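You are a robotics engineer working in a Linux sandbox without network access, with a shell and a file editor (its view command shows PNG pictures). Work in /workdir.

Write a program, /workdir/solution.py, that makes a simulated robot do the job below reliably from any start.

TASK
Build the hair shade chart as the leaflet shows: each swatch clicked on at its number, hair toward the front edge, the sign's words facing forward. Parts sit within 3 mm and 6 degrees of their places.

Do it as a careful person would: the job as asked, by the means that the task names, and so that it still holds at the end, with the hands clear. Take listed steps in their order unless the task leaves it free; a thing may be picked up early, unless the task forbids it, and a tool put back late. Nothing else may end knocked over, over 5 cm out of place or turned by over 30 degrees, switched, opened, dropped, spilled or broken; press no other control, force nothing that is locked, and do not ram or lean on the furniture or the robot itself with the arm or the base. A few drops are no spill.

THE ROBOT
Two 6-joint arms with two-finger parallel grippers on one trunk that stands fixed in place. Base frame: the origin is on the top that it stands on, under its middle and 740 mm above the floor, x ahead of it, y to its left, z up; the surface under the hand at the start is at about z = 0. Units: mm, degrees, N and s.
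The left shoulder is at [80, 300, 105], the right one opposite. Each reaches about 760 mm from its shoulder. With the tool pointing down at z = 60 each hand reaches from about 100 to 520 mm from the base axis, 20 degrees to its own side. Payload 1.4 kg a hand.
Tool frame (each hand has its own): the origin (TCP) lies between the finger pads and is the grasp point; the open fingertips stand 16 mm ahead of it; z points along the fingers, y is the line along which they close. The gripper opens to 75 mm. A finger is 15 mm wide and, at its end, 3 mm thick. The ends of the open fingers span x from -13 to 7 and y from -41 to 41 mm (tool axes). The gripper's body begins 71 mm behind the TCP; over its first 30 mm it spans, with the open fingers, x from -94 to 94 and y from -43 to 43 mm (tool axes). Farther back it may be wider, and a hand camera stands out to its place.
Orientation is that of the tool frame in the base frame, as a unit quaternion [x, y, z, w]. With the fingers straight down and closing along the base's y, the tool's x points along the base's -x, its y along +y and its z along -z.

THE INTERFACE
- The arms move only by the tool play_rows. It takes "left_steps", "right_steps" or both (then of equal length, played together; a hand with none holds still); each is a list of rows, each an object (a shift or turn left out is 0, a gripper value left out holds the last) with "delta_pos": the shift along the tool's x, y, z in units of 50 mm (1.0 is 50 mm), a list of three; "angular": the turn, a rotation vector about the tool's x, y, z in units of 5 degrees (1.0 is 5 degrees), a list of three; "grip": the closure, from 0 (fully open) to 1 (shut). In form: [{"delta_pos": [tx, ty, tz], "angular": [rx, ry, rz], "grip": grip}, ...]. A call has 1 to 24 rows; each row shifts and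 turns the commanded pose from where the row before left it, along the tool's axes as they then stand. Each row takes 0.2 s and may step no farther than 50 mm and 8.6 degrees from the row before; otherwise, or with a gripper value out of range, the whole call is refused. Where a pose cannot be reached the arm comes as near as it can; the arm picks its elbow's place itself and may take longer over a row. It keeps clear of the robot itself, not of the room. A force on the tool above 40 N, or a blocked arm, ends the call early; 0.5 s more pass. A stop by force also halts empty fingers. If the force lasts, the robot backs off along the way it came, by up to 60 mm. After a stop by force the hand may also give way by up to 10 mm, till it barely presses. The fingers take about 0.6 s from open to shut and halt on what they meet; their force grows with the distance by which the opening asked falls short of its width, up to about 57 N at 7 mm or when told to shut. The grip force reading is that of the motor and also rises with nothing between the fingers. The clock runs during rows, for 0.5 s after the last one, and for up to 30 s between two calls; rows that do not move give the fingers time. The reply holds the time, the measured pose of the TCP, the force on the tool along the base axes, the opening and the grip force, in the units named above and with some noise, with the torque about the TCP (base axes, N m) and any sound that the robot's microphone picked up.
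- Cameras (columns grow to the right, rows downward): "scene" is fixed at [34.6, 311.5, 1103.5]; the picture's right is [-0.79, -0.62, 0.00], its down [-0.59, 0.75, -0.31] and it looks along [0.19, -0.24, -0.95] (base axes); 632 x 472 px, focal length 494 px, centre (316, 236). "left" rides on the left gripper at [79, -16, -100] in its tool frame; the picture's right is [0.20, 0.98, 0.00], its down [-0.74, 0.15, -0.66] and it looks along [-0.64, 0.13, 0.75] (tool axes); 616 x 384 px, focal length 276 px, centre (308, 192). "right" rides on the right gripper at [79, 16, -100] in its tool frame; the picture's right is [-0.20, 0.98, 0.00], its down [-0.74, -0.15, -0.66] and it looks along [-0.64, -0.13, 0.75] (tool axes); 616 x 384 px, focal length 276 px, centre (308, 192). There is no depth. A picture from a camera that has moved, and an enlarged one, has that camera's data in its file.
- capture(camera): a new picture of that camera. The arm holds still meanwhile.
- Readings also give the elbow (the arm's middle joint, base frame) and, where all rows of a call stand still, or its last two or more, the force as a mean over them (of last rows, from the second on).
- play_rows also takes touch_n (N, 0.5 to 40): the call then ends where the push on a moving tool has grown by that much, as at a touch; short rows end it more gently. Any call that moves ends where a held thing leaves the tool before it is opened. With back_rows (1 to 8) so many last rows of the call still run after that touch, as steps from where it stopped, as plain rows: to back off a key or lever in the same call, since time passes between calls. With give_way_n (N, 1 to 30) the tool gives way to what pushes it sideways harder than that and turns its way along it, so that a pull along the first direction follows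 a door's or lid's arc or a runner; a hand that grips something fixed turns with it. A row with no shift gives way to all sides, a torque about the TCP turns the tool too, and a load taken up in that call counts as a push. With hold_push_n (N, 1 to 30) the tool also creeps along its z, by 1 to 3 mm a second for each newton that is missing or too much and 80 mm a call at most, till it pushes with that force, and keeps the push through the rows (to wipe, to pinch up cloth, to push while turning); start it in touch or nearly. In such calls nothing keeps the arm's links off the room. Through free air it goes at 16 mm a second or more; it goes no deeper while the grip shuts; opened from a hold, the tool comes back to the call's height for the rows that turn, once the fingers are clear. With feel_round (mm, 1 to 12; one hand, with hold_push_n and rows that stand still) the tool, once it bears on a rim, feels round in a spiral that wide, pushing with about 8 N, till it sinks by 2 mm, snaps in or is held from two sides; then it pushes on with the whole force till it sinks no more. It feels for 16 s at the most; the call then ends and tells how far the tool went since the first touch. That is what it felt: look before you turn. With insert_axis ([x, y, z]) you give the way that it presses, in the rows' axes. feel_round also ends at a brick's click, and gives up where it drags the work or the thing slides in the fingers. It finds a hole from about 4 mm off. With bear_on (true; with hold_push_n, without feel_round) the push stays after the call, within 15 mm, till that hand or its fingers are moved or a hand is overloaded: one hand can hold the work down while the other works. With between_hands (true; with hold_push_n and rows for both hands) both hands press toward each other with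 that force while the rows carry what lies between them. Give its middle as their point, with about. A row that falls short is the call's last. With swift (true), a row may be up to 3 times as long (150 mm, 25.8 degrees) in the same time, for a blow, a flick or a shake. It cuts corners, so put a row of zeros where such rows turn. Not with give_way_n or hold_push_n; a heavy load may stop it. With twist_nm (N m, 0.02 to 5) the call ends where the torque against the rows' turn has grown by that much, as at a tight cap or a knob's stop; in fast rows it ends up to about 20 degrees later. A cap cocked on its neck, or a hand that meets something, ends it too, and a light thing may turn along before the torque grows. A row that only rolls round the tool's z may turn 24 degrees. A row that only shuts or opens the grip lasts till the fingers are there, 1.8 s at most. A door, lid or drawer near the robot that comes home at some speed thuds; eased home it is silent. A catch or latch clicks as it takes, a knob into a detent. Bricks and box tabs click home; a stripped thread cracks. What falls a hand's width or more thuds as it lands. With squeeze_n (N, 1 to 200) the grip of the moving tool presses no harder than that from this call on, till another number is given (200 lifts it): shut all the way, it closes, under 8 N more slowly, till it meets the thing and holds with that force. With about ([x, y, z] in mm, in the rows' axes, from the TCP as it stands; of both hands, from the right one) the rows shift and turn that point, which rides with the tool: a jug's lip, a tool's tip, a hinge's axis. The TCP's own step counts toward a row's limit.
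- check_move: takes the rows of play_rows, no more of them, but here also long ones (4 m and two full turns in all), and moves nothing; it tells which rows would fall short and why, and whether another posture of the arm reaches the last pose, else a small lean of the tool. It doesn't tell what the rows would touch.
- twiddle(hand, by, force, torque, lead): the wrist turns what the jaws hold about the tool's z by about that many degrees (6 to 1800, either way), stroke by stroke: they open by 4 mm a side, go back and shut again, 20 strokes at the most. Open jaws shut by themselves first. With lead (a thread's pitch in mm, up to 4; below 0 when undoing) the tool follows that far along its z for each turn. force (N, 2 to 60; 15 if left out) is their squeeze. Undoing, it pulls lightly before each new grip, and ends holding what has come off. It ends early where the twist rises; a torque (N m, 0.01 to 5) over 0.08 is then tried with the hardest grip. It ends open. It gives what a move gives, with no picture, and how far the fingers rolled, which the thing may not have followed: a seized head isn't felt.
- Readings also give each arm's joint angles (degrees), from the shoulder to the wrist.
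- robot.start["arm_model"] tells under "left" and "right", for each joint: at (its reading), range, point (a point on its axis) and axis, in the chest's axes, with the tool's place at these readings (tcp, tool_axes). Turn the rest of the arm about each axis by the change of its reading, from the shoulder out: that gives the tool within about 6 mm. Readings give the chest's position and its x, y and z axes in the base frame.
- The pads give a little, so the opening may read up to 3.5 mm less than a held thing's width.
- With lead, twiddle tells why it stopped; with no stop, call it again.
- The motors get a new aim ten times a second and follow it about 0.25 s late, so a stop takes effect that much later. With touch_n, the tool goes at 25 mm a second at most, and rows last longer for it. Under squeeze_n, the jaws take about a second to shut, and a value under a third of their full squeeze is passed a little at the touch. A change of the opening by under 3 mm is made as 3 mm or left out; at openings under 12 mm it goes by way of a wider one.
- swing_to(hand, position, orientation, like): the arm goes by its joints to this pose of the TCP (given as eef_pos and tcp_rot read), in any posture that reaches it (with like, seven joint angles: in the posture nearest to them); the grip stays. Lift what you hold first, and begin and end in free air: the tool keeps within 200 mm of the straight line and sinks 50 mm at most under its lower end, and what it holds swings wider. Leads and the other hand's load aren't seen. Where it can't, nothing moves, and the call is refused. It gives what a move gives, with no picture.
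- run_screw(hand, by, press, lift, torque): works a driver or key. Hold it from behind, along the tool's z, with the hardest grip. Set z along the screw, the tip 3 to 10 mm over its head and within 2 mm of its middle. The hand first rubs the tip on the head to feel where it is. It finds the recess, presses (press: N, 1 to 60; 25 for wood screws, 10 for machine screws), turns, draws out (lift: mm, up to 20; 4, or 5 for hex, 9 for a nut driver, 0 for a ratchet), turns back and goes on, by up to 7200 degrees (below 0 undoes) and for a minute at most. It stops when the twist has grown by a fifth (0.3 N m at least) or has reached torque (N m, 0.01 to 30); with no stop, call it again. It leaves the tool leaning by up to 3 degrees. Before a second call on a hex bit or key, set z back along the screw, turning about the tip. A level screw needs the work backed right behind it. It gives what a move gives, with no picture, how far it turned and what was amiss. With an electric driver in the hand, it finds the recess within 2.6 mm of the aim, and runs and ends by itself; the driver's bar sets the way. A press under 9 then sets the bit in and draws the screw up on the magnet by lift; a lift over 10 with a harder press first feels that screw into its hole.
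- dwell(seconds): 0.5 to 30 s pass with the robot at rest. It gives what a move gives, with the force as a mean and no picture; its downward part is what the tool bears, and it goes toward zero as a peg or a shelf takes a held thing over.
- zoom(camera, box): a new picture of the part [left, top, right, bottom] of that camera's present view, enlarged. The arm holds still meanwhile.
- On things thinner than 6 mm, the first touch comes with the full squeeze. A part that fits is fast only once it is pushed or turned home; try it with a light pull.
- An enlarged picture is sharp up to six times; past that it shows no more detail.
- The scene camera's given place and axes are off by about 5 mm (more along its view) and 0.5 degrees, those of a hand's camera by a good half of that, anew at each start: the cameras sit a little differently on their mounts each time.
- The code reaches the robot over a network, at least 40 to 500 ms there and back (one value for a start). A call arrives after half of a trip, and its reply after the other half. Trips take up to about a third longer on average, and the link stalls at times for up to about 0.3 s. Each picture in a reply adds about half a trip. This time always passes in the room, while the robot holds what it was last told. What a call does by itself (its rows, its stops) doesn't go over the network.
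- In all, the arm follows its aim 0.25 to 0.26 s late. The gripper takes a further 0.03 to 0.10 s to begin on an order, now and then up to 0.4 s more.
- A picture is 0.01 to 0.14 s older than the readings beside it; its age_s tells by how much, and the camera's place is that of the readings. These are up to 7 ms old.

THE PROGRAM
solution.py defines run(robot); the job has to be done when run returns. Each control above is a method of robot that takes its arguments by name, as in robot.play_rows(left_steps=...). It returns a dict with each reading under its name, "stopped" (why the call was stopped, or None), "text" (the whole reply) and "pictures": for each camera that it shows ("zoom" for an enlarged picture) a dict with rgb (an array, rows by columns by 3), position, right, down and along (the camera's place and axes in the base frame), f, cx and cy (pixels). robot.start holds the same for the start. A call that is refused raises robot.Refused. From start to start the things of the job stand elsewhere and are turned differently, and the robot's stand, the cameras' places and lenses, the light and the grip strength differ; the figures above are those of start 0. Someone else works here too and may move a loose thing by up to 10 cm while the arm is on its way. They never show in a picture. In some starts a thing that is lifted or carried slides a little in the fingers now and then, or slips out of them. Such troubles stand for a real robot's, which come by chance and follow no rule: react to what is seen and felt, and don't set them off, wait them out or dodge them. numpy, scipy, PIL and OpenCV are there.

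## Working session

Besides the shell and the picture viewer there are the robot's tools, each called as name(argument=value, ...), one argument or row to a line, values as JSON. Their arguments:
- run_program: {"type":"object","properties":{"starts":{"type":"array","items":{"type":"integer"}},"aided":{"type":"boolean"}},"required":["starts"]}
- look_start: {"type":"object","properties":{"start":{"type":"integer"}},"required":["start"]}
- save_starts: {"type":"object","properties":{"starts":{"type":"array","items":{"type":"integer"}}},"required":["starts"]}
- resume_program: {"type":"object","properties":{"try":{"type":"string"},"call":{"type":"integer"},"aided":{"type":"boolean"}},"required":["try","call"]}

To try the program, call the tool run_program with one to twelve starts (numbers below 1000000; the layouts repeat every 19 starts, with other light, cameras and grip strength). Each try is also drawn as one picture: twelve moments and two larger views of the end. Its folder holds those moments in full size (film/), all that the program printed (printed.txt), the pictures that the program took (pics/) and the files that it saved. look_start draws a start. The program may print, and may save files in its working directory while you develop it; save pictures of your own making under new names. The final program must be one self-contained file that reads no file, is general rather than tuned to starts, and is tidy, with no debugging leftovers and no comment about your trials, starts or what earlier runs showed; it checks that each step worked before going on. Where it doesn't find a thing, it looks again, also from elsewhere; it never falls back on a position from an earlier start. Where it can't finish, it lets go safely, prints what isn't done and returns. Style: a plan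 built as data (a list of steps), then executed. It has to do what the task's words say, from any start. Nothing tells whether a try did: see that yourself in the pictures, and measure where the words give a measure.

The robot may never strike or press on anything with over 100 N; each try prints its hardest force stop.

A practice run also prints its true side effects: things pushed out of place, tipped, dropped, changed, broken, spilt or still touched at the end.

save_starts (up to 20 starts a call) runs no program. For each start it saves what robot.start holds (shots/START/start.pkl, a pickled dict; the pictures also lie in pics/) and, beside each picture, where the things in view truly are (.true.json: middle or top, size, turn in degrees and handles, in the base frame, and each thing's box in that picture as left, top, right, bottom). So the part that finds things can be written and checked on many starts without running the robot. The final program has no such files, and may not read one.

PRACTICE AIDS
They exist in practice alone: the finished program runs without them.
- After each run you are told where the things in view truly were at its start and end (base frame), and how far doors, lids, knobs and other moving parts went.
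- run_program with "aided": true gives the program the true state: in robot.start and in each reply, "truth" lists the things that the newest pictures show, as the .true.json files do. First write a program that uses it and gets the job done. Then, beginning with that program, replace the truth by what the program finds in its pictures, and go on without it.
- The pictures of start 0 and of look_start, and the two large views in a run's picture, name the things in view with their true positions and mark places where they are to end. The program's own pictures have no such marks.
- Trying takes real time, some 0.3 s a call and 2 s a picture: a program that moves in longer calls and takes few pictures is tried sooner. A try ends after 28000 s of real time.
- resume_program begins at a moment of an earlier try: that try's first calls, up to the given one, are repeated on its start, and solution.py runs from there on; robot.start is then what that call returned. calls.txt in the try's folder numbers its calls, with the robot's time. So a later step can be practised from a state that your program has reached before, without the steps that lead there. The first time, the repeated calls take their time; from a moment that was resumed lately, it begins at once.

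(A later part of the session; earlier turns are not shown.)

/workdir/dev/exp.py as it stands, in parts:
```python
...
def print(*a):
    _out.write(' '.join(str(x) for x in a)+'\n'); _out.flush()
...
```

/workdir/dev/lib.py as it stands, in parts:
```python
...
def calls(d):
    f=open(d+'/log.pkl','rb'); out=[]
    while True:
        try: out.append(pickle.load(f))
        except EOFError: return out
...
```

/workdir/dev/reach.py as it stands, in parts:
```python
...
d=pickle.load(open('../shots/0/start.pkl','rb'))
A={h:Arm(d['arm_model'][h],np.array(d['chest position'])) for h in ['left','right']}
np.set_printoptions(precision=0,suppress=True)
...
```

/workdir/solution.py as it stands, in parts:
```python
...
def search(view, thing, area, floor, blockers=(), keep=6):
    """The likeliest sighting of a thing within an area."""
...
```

```bash
cd /workdir && cat src/*.py dev/wrap.py dev/x1.py | diff - solution.py && echo "debug build == src"; cp src/*.py keep/src_046/; cp solution.py keep/debug_046.py; grep -n '#D' src/*.py | wc -l; grep -n '#D' src/*.py | cut -c1-170; cat dev/x1.py; grep -n "proof_seated\|def seems_seated" src/*.py; head -20 src/a_geom.py
```

```text
debug build == src
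33
src/d_parts.py:112:        note("  DISMISS", self.name, self.T[:3, 3])  #D
src/f_arm.py:153:        called(name, arguments, reply)  #D
src/f_arm.py:293:        note("   settle", to_twist(inv(poses[-1]) @ self.tool), q - self.q, self.droop)  #D
src/g_plan.py:246:    if best > 5 or faults[best] > 2: note("   ROUTE", arm.held and arm.held.name, best, np.array(faults), arm.chain.fk(ends)[:, :3, 3].ravel())  #D
src/h_eyes.py:29:        note("  find", thing.name, seen.T[:3, 3], round(yaw_of(seen.T)), round(tilt_of(seen.T)), np.array([seen.paint, seen.edges, seen.shown, seen.evide
src/h_eyes.py:57:            note("  hunt", part.name, seen.T[:3, 3], round(yaw_of(seen.T)), round(tilt_of(seen.T)), np.array([seen.paint, seen.edges, seen.marks, seen.ev
src/h_eyes.py:76:            note("  review", thing.name, seen.fit.twist, np.array([seen.paint, seen.edges, seen.marks, seen.shown]), thing.T[:3, 3])  #D
src/h_eyes.py:85:        note("  confirm", thing.name, seen.fit.twist, np.array([seen.paint, seen.edges, seen.marks]))  #D
src/h_eyes.py:97:        note("  chart", near.twist, round(near.score, 2), near.count, far.twist, round(far.score, 2))  #D
src/h_eyes.py:124:        note("  level", error)  #D
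src/h_eyes.py:139:        snap("survey", view.around(grid(*TABLE.T, [0])), world.shapes())  #D
src/h_eyes.py:156:            note("  look", arm.hand, at_chart, found.twist, "sigma", widen * sigma, round(found.score, 2), found.count)  #D
src/h_eyes.py:169:        record("lying", self, view, thing)  #D
src/h_eyes.py:176:            note("  lying", thing.name, seen.fit.twist, np.array([seen.paint, seen.edges, seen.marks]))  #D
src/h_eyes.py:187:        snap("lying", view, world.shapes(without=thing), [(thing.shape, seen.T)])  #D
src/h_eyes.py:201:        record("held", self, view, thing, arm)  #D
src/h_eyes.py:211:        note("  in hand", thing.name, seen.fit.twist, np.array([seen.paint, seen.edges, seen.marks]))  #D
src/h_eyes.py:215:            note("  slid?", thing.name, to_twist(inv(axes) @ slid.T @ inv(T) @ axes), np.array([slid.paint, slid.edges, slid.marks]))  #D
src/h_eyes.py:218:                note("  SLID")  #D
src/h_eyes.py:219:        snap("held", view, self.world.shapes(without=thing), [(thing.shape, seen.T)])  #D
src/h_eyes.py:223:        spy(arm, "held")  #D
src/i_job.py:59:                snap("cal", view, self.world.shapes())  #D
src/i_job.py:96:        note("  width", arm.width)  #D
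src/i_job.py:104:        spy(arm, "grip")  #D
src/i_job.py:164:            note("  aim", miss)  #D
src/i_job.py:177:        note("  DOWN", miss, arm.reading("wrist_force"))  #D
src/i_job.py:197:        note("  RESULT", thing.name, to_twist(inv(move.target) @ thing.T))  #D
src/i_job.py:208:            note("  pressed", force, thing.clicked)  #D
src/i_job.py:244:        checkpoint(self, thing.name)  #D
src/i_job.py:252:        note(" move", move.arm.hand, round(move.cost, 2), move.final, "ASIDE " + move.thing.name if move.thing is not thing else "", move.target[:3, 3], 
src/i_job.py:285:            note("SETBACK", trouble)  #D
src/i_job.py:321:    builder.plan = plan  #D
src/i_job.py:328:    checkpoint(builder, "end")  #D
_run = run
def run(robot):
    _S['robot']=robot
    try: _run(robot)
    except Exception: note(traceback.format_exc()); raise
src/d_parts.py:84:    proof, proof_seated: the score of a sighting that leaves no doubt, anywhere and in its seat. disproof: one that shows it absent.
src/d_parts.py:97:    swivel, usual, proof, proof_seated, disproof, proof_held = 180, 1, 1.1, 0.95, 1, 0.62
src/d_parts.py:184:    proof_seated = 0.8
src/d_parts.py:199:    clicks, small, proof, proof_seated = True, True, 1.5, 1.35
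src/d_parts.py:230:    proof, proof_seated, disproof, proof_held = 1.5, 0.9, 1.2, 1
src/h_eyes.py:87:        there = seen.score > (thing.proof_seated if thing.seated else thing.proof - 0.15)
"""Builds the hair shade chart: three strips, twelve swatches, two posts and the sign.

Things are found by laying their known shapes on the edges in the pictures. The plan (make_plan) lists the parts in the
leaflet's order. The Builder takes each to its seat, looks whether it is there, and starts over with it after a setback.
"""
import base64
import collections
import contextlib
import copy
import functools
import itertools
import zlib

import cv2
import numpy as np
from scipy.optimize import linprog
from scipy.spatial.transform import Rotation

# ---------------------------------------------------------------- rigid motions (mm, degrees)
```

```bash
cd /workdir && cat > mkfinal.sh <<'E'
#!/bin/bash
cd /workdir; cat src/*.py | grep -v '#D$' > solution.py; python -m py_compile solution.py
E
chmod +x mkfinal.sh && ./mkfinal.sh && wc -l solution.py && grep -n '#D\|note(\|snap(\|spy(\|record(\|checkpoint(\|called(\|truth\|open(' solution.py; python -m pyflakes solution.py 2>&1 | head; python - <<'E'
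import ast,builtins,symtable
src=open('/workdir/solution.py').read()
import importlib.util
sp=importlib.util.spec_from_file_location('s','/workdir/solution.py'); m=importlib.util.module_from_spec(sp); sp.loader.exec_module(m)
def walk(t):
    for s in t.get_symbols():
        if s.is_global() and s.is_referenced() and not hasattr(m,s.get_name()) and not hasattr(builtins,s.get_name()): print('undefined',t.get_name(),s.get_name())
    for c in t.get_children(): walk(c)
walk(symtable.symtable(src,'s','exec')); print('checked')
import os,random,re
used={int(re.sub('.*start','',d)) for d in os.listdir('runs') if re.search(r'start\d+$',d)}|{int(d) for d in os.listdir('shots')}
r=random.SystemRandom(); L=[]
while len(L)<18:
    n=r.randrange(1000,10**6)
    if n not in used and n%19 not in [k%19 for k in L]: L.append(n)
print(L,[n%19 for n in L])
E
cp solution.py keep/final_046.py; sync; sed -n '/^class Builder/,$p' solution.py
```

```text
2057 solution.py
python3.13: No module named pyflakes
undefined top row
undefined top y
undefined top turn
undefined top bends
undefined top size
checked
[782305, 959781, 981926, 19806, 299737, 880204, 808205, 32552, 438567, 268300, 942837, 307025, 880191, 163806, 321168, 560218, 416284, 734022] [18, 15, 6, 8, 12, 10, 2, 5, 9, 1, 0, 4, 16, 7, 11, 3, 13, 14]
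class Builder:
    def __init__(self, robot, parts):
        self.link, self.world = Link(robot), World(parts)
        self.arms = [Arm(self.link, hand) for hand in ("left", "right")]
        self.eyes = Eyes(self.link, self.arms, self.world)
        self.stale = self.upset = False

    # Moving about

    def sweep(self, arm, goal, width=None):
        """Moves an arm to some joint angles, over whatever is in the way."""
        arm.anchor()
        arm.fix = np.eye(4)
        corners = route(arm, goal, self.world.relief(arm.held), width or arm.width)
        arm.play([*arm.paced(corners, 0.7 if arm.held else 1), goal], width)

    def clear_away(self, but=None):
        for arm in self.arms:
            if arm is not but and arm.q[0] > REST[0] + 5:
                self.sweep(arm, REST)

    def travel(self, arm, T, width=None):
        self.clear_away(but=arm)
        arm.fix = np.eye(4)
        self.sweep(arm, arm.angles(T), width)

    # Looking

    def survey(self):
        """Swings both arms out of the scene camera's sight and finds everything."""
        aside = np.r_[-90, REST[1:]]
        for arm in self.arms:
            self.sweep(arm, aside)
            arm.play(arm.paced([self.eyes.hideout(arm)], 1))
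        try:
            self.eyes.survey()
        finally:
            for arm in self.arms:
                arm.play(arm.paced([aside, REST], 1))
                arm.anchored = None
        self.stale = False

    def look_around(self, wanted):
        """Looks from the hands, from one lookout after the other, for as long as more is wanted."""
        for arm, q in itertools.product(reversed(self.arms), LOOKOUTS):
            if wanted():
                self.clear_away(but=arm)
                self.sweep(arm, q, 75)
                view = self.eyes.look(arm)
                if view.placed:
                    self.eyes.review(view)
                if view.placed and self.world.doubtful() and view.T[2, 3] > 300:
                    self.eyes.find_doubtful(arm.view(zoom=1.875), around(view.T[:3, 3], 340))

    def get_ready(self):
        """Finds everything. Looking from all lookouts also teaches where the hands truly are."""
        self.survey()
        self.look_around(lambda: True)
        self.look_around(self.world.doubtful)
        for arm in self.arms:
            arm.heed_stops()
        sign = self.world.parts[-1]
        if sign.T is not None:
            self.world.holder = [(HOLDER, shift(z=-sign.T[2, 3]) @ sign.T)]

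    def sight(self, arm, held_up=False):
        """Where the held part is over the chart, by a fresh picture."""
        view = self.eyes.look(arm, at_chart=True)
        if not view.placed:
            raise Setback("the chart is not where it was")
        self.eyes.in_hand(view, arm, held_up)

    # Handling a part

    def approach(self, thing, move):
        """Hovers over a thing and tells whether it lies as the move expects."""
        expected, tool = thing.T, thing.T @ move.grip
        self.travel(move.arm, shift(z=headroom(thing, thing.T, tool)) @ tool, max(move.width + 13, 45))
        self.eyes.examine(self.eyes.look(move.arm), thing)
        return max(gap(expected, thing.T)) < 8

    def close_on(self, thing, move):
        """Shuts the fingers on a thing, which comes square between them."""
        arm = move.arm
        arm.grip(0)
        if not max(move.width - 5.5, 1.5) < arm.width < move.width + 2:
            raise Setback("the fingers missed it")
        hold, pinch, axis = inv(arm.tool) @ thing.T, app(move.grip, PINCH), np.abs(move.grip[:3, 1]).argmax()
        squared = rotv(np.cross(hold[:3, axis] * np.sign(hold[1, axis]), (0, 1, 0))) @ hold[:3, :3]
        arm.hold = arm.first_hold = pose(squared, app(hold, pinch) * (1, 0, 1) - squared @ pinch)
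        arm.held, arm.taken_at = thing, thing.refuge(move.width)
        thing.clicked = False

    def pick(self, thing, move):
        """Takes a thing and lifts it. For the edges of a flat one, the fingertips go right down."""
        arm, T, relief = move.arm, thing.T @ move.grip, self.world.relief(thing)
        T[2, 3] += max(0, 3.2 - relief.clearance(app(T, finger_points(move.width + 2)), 0))
        arm.settle(shift(z=headroom(thing, thing.T, T) - 10) @ T, T, width=move.width + 13)
        if gap(arm.tool, T)[0] > 2:
            arm.settle(T)
        if move.width == EDGE_TO_EDGE:
            arm.play(arm.shaken(arm.angles(shift(z=-5.5) @ T))[2:])
        self.close_on(thing, move)
        lifted = shift(z=np.clip(8 - relief.clearance(app(thing.T, thing.shape.corners), 0), thing.lift, 65)) @ arm.tool
        arm.play(arm.straight([lifted, shift(-thing.berth * move.final) @ lifted], 0.25))

    def let_go(self, arm, rest=None):
        """Opens the fingers with the arm relaxed, and lifts them clear. The part comes to lie as high and level as its rest."""
        thing, rise = arm.held, HOVER
        if thing:
            thing.T, arm.held = arm.tool @ arm.hold, None
            if rest is not None:
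                thing.T = pose(rest[:3, :3], np.r_[thing.T[:2, 3], rest[2, 3]])
            rise = headroom(thing, thing.T, arm.tool)
        arm.play([arm.q] * 3, min(arm.width + 13, 75))
        arm.glide(shift(z=rise) @ arm.tool)

    def put_down(self, thing, move):
        arm = move.arm
        self.travel(arm, shift(z=20) @ move.target @ inv(arm.hold))
        self.eyes.in_hand(self.eyes.look(arm), arm)
        arm.play(arm.straight([shift(z=z) @ move.target @ inv(arm.hold) for z in (12, -2)], 0.2))
        self.let_go(arm, move.target)

    def pass_on(self, thing, move):
        """Holds a thing out for the other hand, which takes it on to its seat. Whichever hand ends up empty draws back."""
        giver, taker, grip = move.arm, move.then.arm, move.then.grip
        self.travel(giver, move.target @ inv(giver.hold))
        self.eyes.in_hand(self.eyes.look(giver), giver)
        thing.T = giver.tool @ giver.hold
        self.sweep(taker, taker.angles(thing.T @ grip @ shift(z=-STAND_OFF)), 35)
        try:
            for z in (-35, 0):
                self.eyes.examine(self.eyes.look(taker), thing)
                taker.settle(thing.T @ grip @ shift(z=z - 25), thing.T @ grip @ shift(z=z))
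            self.close_on(thing, move.then)
            giver.held = None
        finally:
            empty, width = (taker, 35) if giver.held else (giver, 75)
            empty.anchor()
            empty.play([empty.q] * 3, width)
            empty.glide(empty.tool @ shift(z=-45))
        self.insert(thing, move.then)

    def aim(self, arm, entry, start):
        """Brings the held part to the start of its way in."""
        lifted, tool = shift(z=max(0, -arm.misses(entry.probes, start)[:, 2].min())) @ arm.tool, start @ inv(arm.hold)
        arm.settle(lifted, shift(-entry.in_front) @ tool, tool)
        self.sight(arm, held_up=arm.misses(entry.probes, start)[:, 2].min() > 4)
        for _ in range(4):
            miss, tool = arm.misses(entry.probes, start), start @ inv(arm.hold)
            if miss[:, 2].min() > 4:
                arm.glide(shift(-entry.in_front, 0, 3) @ arm.tool)
                arm.glide(shift(-entry.in_front) @ tool)
            elif (np.abs(miss[:, :2]) < entry.within).all():
                break
            arm.settle(tool)

    def lead(self, arm, entry, way, leeway, height):
        """Leads the held part through some poses, and tells whether it ends near enough to its seat."""
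        way = way @ inv(arm.hold)
        arm.play([*arm.straight(way, entry.speed), *arm.shaken(arm.angles(way[-1]))[2:]])
        miss = arm.misses(entry.probes, self.world.seat(arm.held))
        return (np.abs(miss[:, :2]) < leeway).all() and miss[:, 2].max() < height

    def enter(self, arm, entry):
        """Leads the held part along its way in, again and again till it has gone in."""
        for nudge in entry.nudges:
            base = self.world.base.T @ shift(*nudge)
            self.aim(arm, entry, base @ entry.start)
            if all(self.lead(arm, entry, base @ way, *bounds) for way, *bounds in entry.legs):
                return
        raise Setback("it does not go in")

    def insert(self, thing, move):
        arm = move.arm
        self.travel(arm, self.world.way_in(thing)[0] @ inv(arm.hold))
        self.sight(arm)
        self.enter(arm, thing.entry)
        self.let_go(arm)
        thing.T = move.target
        self.eyes.examine(self.eyes.look(arm, at_chart=True), thing)

    def press_home(self, thing, move):
        """Presses on a swatch's clip with the shut fingertips till it is heard to click."""
        arm, R = move.arm, (self.world.seat(thing) @ move.grip)[:3, :3]
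        tip, top = np.array([1 - np.clip(30 * R[2, 0], -3, 3), 0, 16]), app(self.world.seat(thing), (0, 0, thing.shape.hi[2]))
        above, touching, clear = (pose(R, top + (0, 0, z) - R @ tip) for z in (5, -2.5, 18))
        for force in PRESS_FORCES:
            arm.settle(above, width=0)
            pressing = arm.angles(touching) + np.outer([0.15, 0.4, 0.7, 0.92, 1, 1, 0.7, 0.35, 0.1], arm.push(np.array([0, 0, -force]), top))
            arm.play([*arm.straight([touching], 0.1), *pressing, *map(arm.angles, (touching, above, clear))])
            if thing.clicked:
                return

    def take_back(self, arm):
        """Returns what a hand still holds to where it was taken. Tried for a second time, it leaves that undone."""
        thing, origin, arm.taken_at = arm.held, arm.taken_at, None
        arm.grip(0)
        if arm.width < 1.5:
            arm.held = None
            thing.lose()
        elif origin is not None:
            arm.glide(shift(z=max(0, 95 - app(arm.tool @ arm.hold, thing.shape.corners)[:, 2].min())) @ arm.tool)
            self.travel(arm, shift(z=HOVER) @ origin @ inv(arm.hold))
            self.eyes.look(arm)
            arm.glide(origin @ inv(arm.hold), 0.15)
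            self.let_go(arm, origin)

    def recover(self):
        """After a setback, brings both hands into free air and empty."""
        for arm in self.arms if self.upset else ():
            arm.anchor()
            if arm.held:
                self.take_back(arm)
            if arm.held or self.world.relief().clearance(app(arm.tool, finger_points(arm.width)), 10) < 5:
                self.let_go(arm)
        self.upset = False

    def take_stock(self):
        self.recover()
        if self.stale:
            self.survey()

    # Following the plan

    def choose_move(self, thing):
        if thing.T is None or thing.blunders:
            self.look_around(lambda: thing.evidence < 0)
        if thing.T is None:
            raise Setback("it is not to be seen")
        move = clearing_move(self.world, self.arms, thing) or onward_move(self.world, self.arms, thing)
        if move is None:
            raise Setback("no hand can take it")
        return move

    def make(self, thing, move):
        if not self.world.in_place(thing) or thing.stuck and not thing.clicked:
            self.pick(thing, move)
            (self.insert if move.final else self.pass_on if move.then else self.put_down)(thing, move)
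        if self.world.in_place(thing):
            if thing.clicks and not thing.clicked:
                self.press_home(thing, move)
            thing.T, thing.stuck = self.world.seat(thing), thing.clicks and not thing.clicked
            thing.seated = not thing.stuck

    def advance(self, thing):
        """Takes a part one move nearer to its seat.

        Till it is through, the move counts as one that went wrong. So does one that is called off after much effort.
        """
        move = self.choose_move(thing)
        self.link.work = move.thing
        move.thing.blunders.append(move)
        if self.approach(move.thing, move):
            self.make(move.thing, move)
        elif thing.effort > SETBACK_EFFORT:
            return
        move.thing.blunders.pop()

    def attempt(self, action, *arguments):
        try:
            action(*arguments)
            return True
        except Setback as trouble:
            print("Setback:", trouble)
            self.upset = self.stale = True
            return False

    def carry_out(self, plan, patience):
        """Always works on the plan's first part that isn't in its seat. After each step or setback, everything is looked over."""
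        while any(self.attempt(self.take_stock) for _ in range(3)):
            due = [(step, part) for step in plan for part in step.parts
                   if not part.seated and part.effort < patience and all(need.seated for need in step.needs)]
            if not due:
                return
            step, part = due[0]
            part.effort += 1 if self.attempt(self.advance, part) else SETBACK_EFFORT
            self.stale |= all(part.seated for part in step.parts)

    def finish(self):
        """Leaves both hands empty and clear."""
        for action in (self.recover, self.recover, self.clear_away):
            self.attempt(action)


Step = collections.namedtuple("Step", "parts needs")


def make_plan():
    """The leaflet's steps in their order: the parts to fit, and those that must be in place for it."""
    strips, posts = {row: Strip(row) for row in CHART}, [Post("left post", 1), Post("right post", -1)]
    return [Step(list(strips.values()), needs=[]),
            *(Step([Swatch(row, column) for column in range(len(COLUMNS))], needs=[strips[row]]) for row in CHART),
            Step(posts, needs=[]),
            Step([Sign("sign")], needs=posts)]


def run(robot):
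    plan = make_plan()
    builder = Builder(robot, [part for step in plan for part in step.parts])
    if any(builder.attempt(builder.get_ready) for _ in range(2)):
        for patience in (13, 28):
            builder.carry_out(plan, patience)
    builder.finish()
    undone = [part.name for part in builder.world.loose()]
    print("Not done: " + ", ".join(undone) if undone else "The shade chart is built.")
```

```bash
cd /workdir && grep -nE '^[A-Z_, ]+ = .*for (row|y|turn|bends|size)|^ +for (row|y|turn|bends|size)\b.*[^:]$' solution.py | cut -c1-200
```

```text
533:PINS = [(row[0] - 4, y) for row in CHART.values() for y in (-109, 109)]
985:HIDEOUTS = [np.r_[turn, bends] for turn in (-135, -112, -90, -68) for bends in ((35, 45, 80, 90, 0.0), REST[1:])]
1296:HOLDER = Shape([], soft=[block(0, y, 30, 16, 0, 14) for y in (-70, 70)])
1465:                 for y, yaw, pitch, roll in itertools.product((0, 60), (45, 65, 85), (110, 125), (90, -90))]
```

run_program(
  starts=[782305,959781,981926,19806,299737,880204],
)

```text
start 782305: the program ran to its end; ended at 1091 s after 508 calls; force stops 0; side effects: none; picture: runs/047_start782305/film.png
truly, at the start (base frame, mm): chart base middle [346.0, 69.0, 15.0], turned -89.0 degrees; sign post middle [435.0, -369.0, 41.0], turned 44.0 degrees; sign post middle [349.0, -328.0, 41.0], turned -82.0 degrees; chart sign middle [470.0, -240.0, 37.0], turned -90.0 degrees; fashion shade strip middle [335.0, 380.0, 16.0], turned -90.0 degrees; natural shade strip middle [227.0, 380.0, 16.0], turned -90.0 degrees; warm shade strip middle [443.0, 380.0, 16.0], turned -90.0 degrees; hair swatch middle [299.0, -291.0, 14.0], turned -90.0 degrees; hair swatch middle [385.0, -238.0, 14.0], turned -90.0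 degrees; hair swatch middle [213.0, -185.0, 14.0], turned -90.0 degrees; hair swatch middle [299.0, -132.0, 14.0], turned -90.0 degrees; hair swatch middle [385.0, -132.0, 14.0], turned -90.0 degrees; hair swatch middle [213.0, -291.0, 14.0], turned -90.0 degrees; hair swatch middle [299.0, -185.0, 14.0], turned -90.0 degrees; hair swatch middle [299.0, -238.0, 14.0], turned -90.0 degrees; hair swatch middle [213.0, -238.0, 14.0], turned -90.0 degrees
truly, at the end (base frame, mm): chart base middle [346.0, 69.0, 15.0], turned -89.0 degrees; sign post middle [472.0, 172.0, 51.0], turned -88.0 degrees; sign post middle [476.0, -28.0, 51.0], turned 91.0 degrees; chart sign middle [474.0, 72.0, 63.0], turned -89.0 degrees; fashion shade strip middle [241.0, 66.0, 26.0], turned -89.0 degrees; natural shade strip middle [410.0, 70.0, 26.0], turned -89.0 degrees; warm shade strip middle [326.0, 68.0, 26.0], turned -89.0 degrees; hair swatch middle [401.0, 148.0, 29.0], turned -89.0 degrees; hair swatch middle [402.0, 96.0, 29.0], turned -88.0 degrees; hair swatch middle [403.0, 44.0, 29.0], turned -89.0 degrees; hair swatch middle [404.0, -8.0, 29.0], turned -89.0 degrees; hair swatch middle [317.0, 146.0, 29.0], turned -89.0 degrees; hair swatch middle [318.0, 94.0, 29.0], turned -89.0 degrees; hair swatch middle [319.0, 42.0, 29.0], turned -89.0 degrees; hair swatch middle [321.0, -10.0, 29.0], turned -88.0 degrees; hair swatch middle [232.0, 144.0, 29.0], turned -89.0 degrees
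The shade chart is built.

start 959781: the program ran to its end; ended at 962 s after 502 calls; force stops 0; side effects: none; picture: runs/047_start959781/film.png
truly, at the start (base frame, mm): chart base middle [338.0, 38.0, 15.0], turned -88.0 degrees; sign post middle [447.0, -464.0, 35.0], turned 31.0 degrees; sign post middle [331.0, -453.0, 35.0], turned 34.0 degrees; chart sign middle [470.0, -290.0, 37.0], turned -90.0 degrees; fashion shade strip middle [335.0, 330.0, 16.0], turned -90.0 degrees; natural shade strip middle [227.0, 330.0, 16.0], turned -90.0 degrees; warm shade strip middle [473.0, 369.0, 16.0], turned 75.0 degrees; hair swatch middle [305.0, -362.0, 14.0], turned 49.0 degrees; hair swatch middle [385.0, -288.0, 14.0], turned -90.0 degrees; hair swatch middle [213.0, -235.0, 14.0], turned -90.0 degrees; hair swatch middle [299.0, -182.0, 14.0], turned -90.0 degrees; hair swatch middle [385.0, -182.0, 14.0], turned -90.0 degrees; hair swatch middle [213.0, -341.0, 14.0], turned -90.0 degrees; hair swatch middle [299.0, -235.0, 14.0], turned -90.0 degrees; hair swatch middle [299.0, -288.0, 14.0], turned -90.0 degrees; hair swatch middle [203.0, -290.0, 14.0], turned -102.0 degrees
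truly, at the end (base frame, mm): chart base middle [338.0, 38.0, 15.0], turned -88.0 degrees; sign post middle [463.0, 141.0, 51.0], turned -89.0 degrees; sign post middle [468.0, -59.0, 51.0], turned 91.0 degrees; chart sign middle [465.0, 41.0, 63.0], turned -89.0 degrees; fashion shade strip middle [234.0, 35.0, 26.0], turned -88.0 degrees; natural shade strip middle [402.0, 40.0, 26.0], turned -88.0 degrees; warm shade strip middle [318.0, 37.0, 26.0], turned -89.0 degrees; hair swatch middle [392.0, 118.0, 29.0], turned -88.0 degrees; hair swatch middle [394.0, 66.0, 29.0], turned -89.0 degrees; hair swatch middle [395.0, 15.0, 29.0], turned -91.0 degrees; hair swatch middle [396.0, -38.0, 29.0], turned -89.0 degrees; hair swatch middle [308.0, 116.0, 29.0], turned -90.0 degrees; hair swatch middle [310.0, 63.0, 29.0], turned -88.0 degrees; hair swatch middle [311.0, 11.0, 29.0], turned -89.0 degrees; hair swatch middle [312.0, -41.0, 29.0], turned -89.0 degrees; hair swatch middle [225.0, 113.0, 29.0], turned -89.0 degrees
The shade chart is built.

start 981926: the program ran to its end; ended at 1036 s after 520 calls; force stops 0; side effects: none; picture: runs/047_start981926/film.png
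truly, at the start (base frame, mm): chart base middle [343.0, 55.0, 15.0], turned -88.0 degrees; sign post middle [445.0, -198.0, 41.0], turned -20.0 degrees; sign post middle [297.0, -335.0, 41.0], turned -43.0 degrees; chart sign middle [475.0, -243.0, 37.0], turned -89.0 degrees; fashion shade strip middle [337.0, 391.0, 16.0], turned -89.0 degrees; natural shade strip middle [229.0, 389.0, 16.0], turned -89.0 degrees; warm shade strip middle [486.0, 462.0, 17.0], turned -78.0 degrees; hair swatch middle [305.0, -298.0, 14.0], turned -89.0 degrees; hair swatch middle [390.0, -243.0, 14.0], turned -89.0 degrees; hair swatch middle [217.0, -194.0, 14.0], turned -89.0 degrees; hair swatch middle [301.0, -139.0, 14.0], turned -89.0 degrees; hair swatch middle [387.0, -137.0, 14.0], turned -89.0 degrees; hair swatch middle [219.0, -300.0, 14.0], turned -89.0 degrees; hair swatch middle [303.0, -192.0, 14.0], turned -89.0 degrees; hair swatch middle [304.0, -245.0, 14.0], turned -89.0 degrees; hair swatch middle [218.0, -247.0, 14.0], turned -89.0 degrees
truly, at the end (base frame, mm): chart base middle [343.0, 55.0, 15.0], turned -89.0 degrees; sign post middle [473.0, -42.0, 51.0], turned 92.0 degrees; sign post middle [468.0, 158.0, 51.0], turned -88.0 degrees; chart sign middle [470.0, 57.0, 63.0], turned -89.0 degrees; fashion shade strip middle [239.0, 52.0, 26.0], turned -88.0 degrees; natural shade strip middle [406.0, 57.0, 26.0], turned -88.0 degrees; warm shade strip middle [322.0, 55.0, 26.0], turned -88.0 degrees; hair swatch middle [397.0, 135.0, 29.0], turned -88.0 degrees; hair swatch middle [398.0, 83.0, 29.0], turned -89.0 degrees; hair swatch middle [400.0, 31.0, 29.0], turned -88.0 degrees; hair swatch middle [401.0, -21.0, 29.0], turned -90.0 degrees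; hair swatch middle [313.0, 133.0, 29.0], turned -90.0 degrees; hair swatch middle [314.0, 82.0, 29.0], turned -90.0 degrees; hair swatch middle [316.0, 29.0, 29.0], turned -89.0 degrees; hair swatch middle [317.0, -23.0, 29.0], turned -89.0 degrees; hair swatch middle [229.0, 130.0, 29.0], turned -88.0 degrees
Setback: stopped in row 5 (right hand): the held thing left the tool; the commanded pose is now the measured one
The shade chart is built.

start 19806: the program ran to its end; ended at 1058 s after 526 calls; force stops 0; side effects: none; picture: runs/047_start19806/film.png
truly, at the start (base frame, mm): chart base middle [347.0, 56.0, 15.0], turned -93.0 degrees; sign post middle [466.0, -410.0, 9.0], turned -90.0 degrees; chart sign middle [470.0, -240.0, 37.0], turned -90.0 degrees; fashion shade strip middle [335.0, 380.0, 16.0], turned -90.0 degrees; natural shade strip middle [227.0, 380.0, 16.0], turned -90.0 degrees; warm shade strip middle [443.0, 380.0, 16.0], turned -90.0 degrees; hair swatch middle [299.0, -291.0, 14.0], turned -90.0 degrees; hair swatch middle [385.0, -238.0, 14.0], turned -90.0 degrees; hair swatch middle [213.0, -185.0, 14.0], turned -90.0 degrees; hair swatch middle [299.0, -132.0, 14.0], turned -90.0 degrees; hair swatch middle [385.0, -132.0, 14.0], turned -90.0 degrees; hair swatch middle [213.0, -291.0, 14.0], turned -90.0 degrees; hair swatch middle [299.0, -185.0, 14.0], turned -90.0 degrees; hair swatch middle [299.0, -238.0, 14.0], turned -90.0 degrees; hair swatch middle [213.0, -238.0, 14.0], turned -90.0 degrees; hair swatch middle [402.0, -294.0, 14.0], turned 53.0 degrees
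truly, at the end (base frame, mm): chart base middle [347.0, 56.0, 15.0], turned -93.0 degrees; sign post middle [469.0, -52.0, 51.0], turned 86.0 degrees; sign post middle [481.0, 149.0, 51.0], turned -92.0 degrees; chart sign middle [475.0, 49.0, 63.0], turned -94.0 degrees; fashion shade strip middle [243.0, 62.0, 26.0], turned -94.0 degrees; natural shade strip middle [411.0, 53.0, 26.0], turned -93.0 degrees; warm shade strip middle [327.0, 58.0, 26.0], turned -94.0 degrees; hair swatch middle [408.0, 131.0, 29.0], turned -93.0 degrees; hair swatch middle [405.0, 79.0, 29.0], turned -94.0 degrees; hair swatch middle [402.0, 27.0, 29.0], turned -93.0 degrees; hair swatch middle [399.0, -25.0, 29.0], turned -94.0 degrees; hair swatch middle [325.0, 136.0, 29.0], turned -94.0 degrees; hair swatch middle [321.0, 85.0, 29.0], turned -95.0 degrees; hair swatch middle [318.0, 32.0, 29.0], turned -94.0 degrees; hair swatch middle [315.0, -19.0, 29.0], turned -95.0 degrees; hair swatch middle [240.0, 141.0, 29.0], turned -93.0 degrees
Setback: stopped in row 24 (right hand): the held thing left the tool; the commanded pose is now the measured one
The shade chart is built.

start 299737: the program ran to its end; ended at 965 s after 496 calls; force stops 0; side effects: none; picture: runs/047_start299737/film.png
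truly, at the start (base frame, mm): chart base middle [336.0, 15.0, 15.0], turned -90.0 degrees; sign post middle [348.0, -393.0, 41.0], turned 92.0 degrees; sign post middle [305.0, -452.0, 35.0], turned -93.0 degrees; chart sign middle [470.0, -290.0, 37.0], turned -90.0 degrees; fashion shade strip middle [337.0, 359.0, 16.0], turned -89.0 degrees; natural shade strip middle [229.0, 357.0, 16.0], turned -89.0 degrees; warm shade strip middle [513.0, 404.0, 15.0], turned 71.0 degrees; hair swatch middle [299.0, -341.0, 14.0], turned -90.0 degrees; hair swatch middle [385.0, -288.0, 14.0], turned -90.0 degrees; hair swatch middle [213.0, -235.0, 14.0], turned -90.0 degrees; hair swatch middle [299.0, -182.0, 14.0], turned -90.0 degrees; hair swatch middle [413.0, -193.0, 14.0], turned 82.0 degrees; hair swatch middle [213.0, -341.0, 14.0], turned -90.0 degrees; hair swatch middle [299.0, -235.0, 14.0], turned -90.0 degrees; hair swatch middle [299.0, -288.0, 14.0], turned -90.0 degrees; hair swatch middle [195.0, -294.0, 14.0], turned -75.0 degrees
truly, at the end (base frame, mm): chart base middle [336.0, 15.0, 15.0], turned -90.0 degrees; sign post middle [465.0, 114.0, 51.0], turned -90.0 degrees; sign post middle [463.0, -86.0, 51.0], turned 89.0 degrees; chart sign middle [464.0, 14.0, 63.0], turned -90.0 degrees; fashion shade strip middle [232.0, 15.0, 26.0], turned -90.0 degrees; natural shade strip middle [400.0, 15.0, 26.0], turned -91.0 degrees; warm shade strip middle [316.0, 15.0, 26.0], turned -90.0 degrees; hair swatch middle [394.0, 93.0, 29.0], turned -92.0 degrees; hair swatch middle [393.0, 41.0, 29.0], turned -90.0 degrees; hair swatch middle [393.0, -11.0, 29.0], turned -90.0 degrees; hair swatch middle [392.0, -63.0, 29.0], turned -91.0 degrees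; hair swatch middle [310.0, 93.0, 29.0], turned -91.0 degrees; hair swatch middle [309.0, 41.0, 29.0], turned -89.0 degrees; hair swatch middle [309.0, -10.0, 29.0], turned -91.0 degrees; hair swatch middle [308.0, -63.0, 29.0], turned -90.0 degrees; hair swatch middle [225.0, 93.0, 29.0], turned -90.0 degrees
The shade chart is built.

start 880204: the program ran to its end; ended at 1002 s after 524 calls; force stops 0; side effects: none; picture: runs/047_start880204/film.png
truly, at the start (base frame, mm): chart base middle [355.0, 52.0, 15.0], turned -90.0 degrees; sign post middle [480.0, -422.0, 9.0], turned -138.0 degrees; sign post middle [297.0, -339.0, 41.0], turned -136.0 degrees; chart sign middle [470.0, -240.0, 37.0], turned -90.0 degrees; fashion shade strip middle [336.0, 373.0, 16.0], turned -90.0 degrees; natural shade strip middle [228.0, 373.0, 16.0], turned -90.0 degrees; warm shade strip middle [471.0, 428.0, 16.0], turned -85.0 degrees; hair swatch middle [299.0, -291.0, 14.0], turned -90.0 degrees; hair swatch middle [385.0, -238.0, 14.0], turned -90.0 degrees; hair swatch middle [213.0, -185.0, 14.0], turned -90.0 degrees; hair swatch middle [299.0, -132.0, 14.0], turned -90.0 degrees; hair swatch middle [385.0, -132.0, 14.0], turned -90.0 degrees; hair swatch middle [213.0, -291.0, 14.0], turned -90.0 degrees; hair swatch middle [299.0, -185.0, 14.0], turned -90.0 degrees; hair swatch middle [299.0, -238.0, 14.0], turned -90.0 degrees; hair swatch middle [213.0, -238.0, 14.0], turned -90.0 degrees
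truly, at the end (base frame, mm): chart base middle [355.0, 52.0, 15.0], turned -90.0 degrees; sign post middle [484.0, 151.0, 51.0], turned -90.0 degrees; sign post middle [483.0, -49.0, 51.0], turned 90.0 degrees; chart sign middle [484.0, 50.0, 63.0], turned -90.0 degrees; fashion shade strip middle [251.0, 53.0, 26.0], turned -90.0 degrees; natural shade strip middle [419.0, 51.0, 26.0], turned -91.0 degrees; warm shade strip middle [334.0, 52.0, 26.0], turned -90.0 degrees; hair swatch middle [412.0, 129.0, 29.0], turned -90.0 degrees; hair swatch middle [412.0, 77.0, 29.0], turned -90.0 degrees; hair swatch middle [412.0, 25.0, 29.0], turned -91.0 degrees; hair swatch middle [411.0, -27.0, 29.0], turned -91.0 degrees; hair swatch middle [327.0, 130.0, 29.0], turned -90.0 degrees; hair swatch middle [327.0, 78.0, 29.0], turned -90.0 degrees; hair swatch middle [327.0, 27.0, 29.0], turned -92.0 degrees; hair swatch middle [327.0, -25.0, 29.0], turned -92.0 degrees; hair swatch middle [245.0, 131.0, 29.0], turned -90.0 degrees
The shade chart is built.
```

View /workdir/runs/047_start981926/film.png

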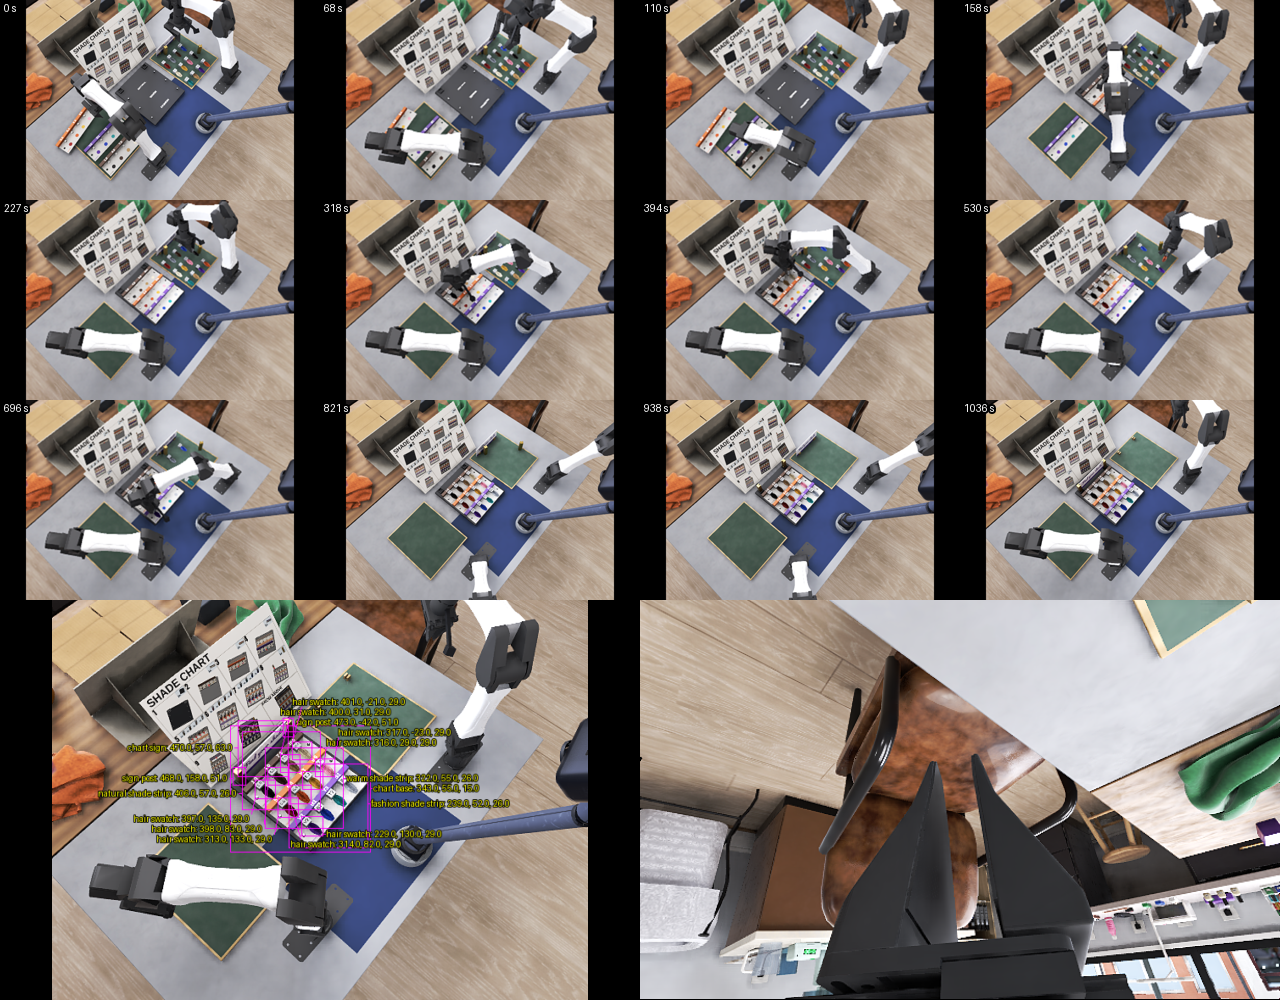

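```bash
cd /workdir; ls runs/047_start981926 runs/047_start981926/film; ls runs/047_start981926/pics | tail -8; cat dev/m.py
```

```text
runs/047_start981926:
calls.txt
film
film.png
pics
printed.txt
solution.py

runs/047_start981926/film:
00_0s.png
01_68s.png
02_110s.png
03_158s.png
04_227s.png
05_318s.png
06_394s.png
07_530s.png
08_696s.png
09_821s.png
10_938s.png
11_1036s.png
562_zoom.json
562_zoom.png
563_zoom.json
563_zoom.png
564_zoom.json
564_zoom.png
565_zoom.json
565_zoom.png
import sys,cv2,numpy as np
fs=sys.argv[2:]; cols=int(sys.argv[1])
ims=[cv2.imread(f) for f in fs]
for f,i in zip(fs,ims): cv2.putText(i,f.split('/')[-1][:-4],(3,14),0,.5,(0,0,255),1)
h=max(i.shape[0] for i in ims); w=max(i.shape[1] for i in ims)
M=np.zeros((h*((len(ims)+cols-1)//cols),w*cols,3),np.uint8)
for k,i in enumerate(ims): M[k//cols*h:k//cols*h+i.shape[0],k%cols*w:k%cols*w+i.shape[1]]=i
cv2.imwrite('/workdir/v/a.jpg',M,[1,92])
```

```bash
cd /workdir && cat runs/047_start981926/pics/565_zoom.json; cat > dev/endv.py <<'E'
import sys,glob,json,cv2,numpy as np,re
# endv.py RUN start:x,y,turn ...
run=sys.argv[1]; tiles=[]
for a in sys.argv[2:]:
    s,r=a.split(':'); bx,by,t=map(float,r.split(',')); t=np.radians(t+90)
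    d=f'/workdir/runs/{run}_start{s}'
    fs=sorted(glob.glob(d+'/pics/*_zoom.json'),key=lambda f:int(f.split('/')[-1].split('_')[0]))[-12:]
    k=1.9
    X,Y=np.meshgrid(np.arange(190,-160,-1/k),np.arange(135,-135,-1/k),indexing='ij')
    P=np.stack([bx+X*np.cos(t)-Y*np.sin(t),by+X*np.sin(t)+Y*np.cos(t),np.full_like(X,29)],-1)
    out=np.zeros(X.shape+(3,),np.uint8)
    for f in fs:
        j=json.load(open(f)); im=cv2.imread(f[:-4]+'png')
        g=lambda *n:np.array(next(j[x] for x in n if x in j),float)
        if g('position')[2]<700: continue
        Q=P-g('position'); z=Q@g('along'); u=(Q@g('right'))/z*g('f')+g('cx'); v=(Q@g('down'))/z*g('f')+g('cy')
        ok=(u>=0)&(v>=0)&(u<im.shape[1]-1)&(v<im.shape[0]-1)
        out[ok]=cv2.remap(im,u.astype('f4'),v.astype('f4'),cv2.INTER_CUBIC)[ok]
    cv2.putText(out,s,(4,18),0,.6,(0,0,255),2); tiles.append(out)
    txt=open(d+'/calls.txt').read(); print(s,'clicks',len(re.findall('click',txt)),'thuds',len(re.findall('thud',txt)))
while len(tiles)%3: tiles.append(0*tiles[0])
cv2.imwrite('/workdir/v/a.jpg',np.vstack([np.hstack(tiles[i:i+3]) for i in range(0,len(tiles),3)]),[1,92])
E
python dev/endv.py 047 782305:346,69,-89 959781:338,38,-88 981926:343,55,-88.5 19806:347,56,-93 299737:336,15,-90 880204:355,52,-90; tail -3 runs/047_start981926/calls.txt | cut -c1-200
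```

```text
{"position": [-12.4, 372.9, 1079.2], "right": [-0.7586, -0.6515, 0.0], "down": [-0.6024, 0.7014, -0.3809], "along": [0.2482, -0.289, -0.9246], "f": 1480.7, "cx": -300.7, "cy": 242.0, "age_s": 0.021}782305 clicks 0 thuds 0
959781 clicks 0 thuds 0
981926 clicks 0 thuds 0
19806 clicks 0 thuds 0
299737 clicks 0 thuds 0
880204 clicks 0 thuds 0
518 1025.3 s zoom
519 1032.3 s play_rows
520 1036.1 s play_rows
```

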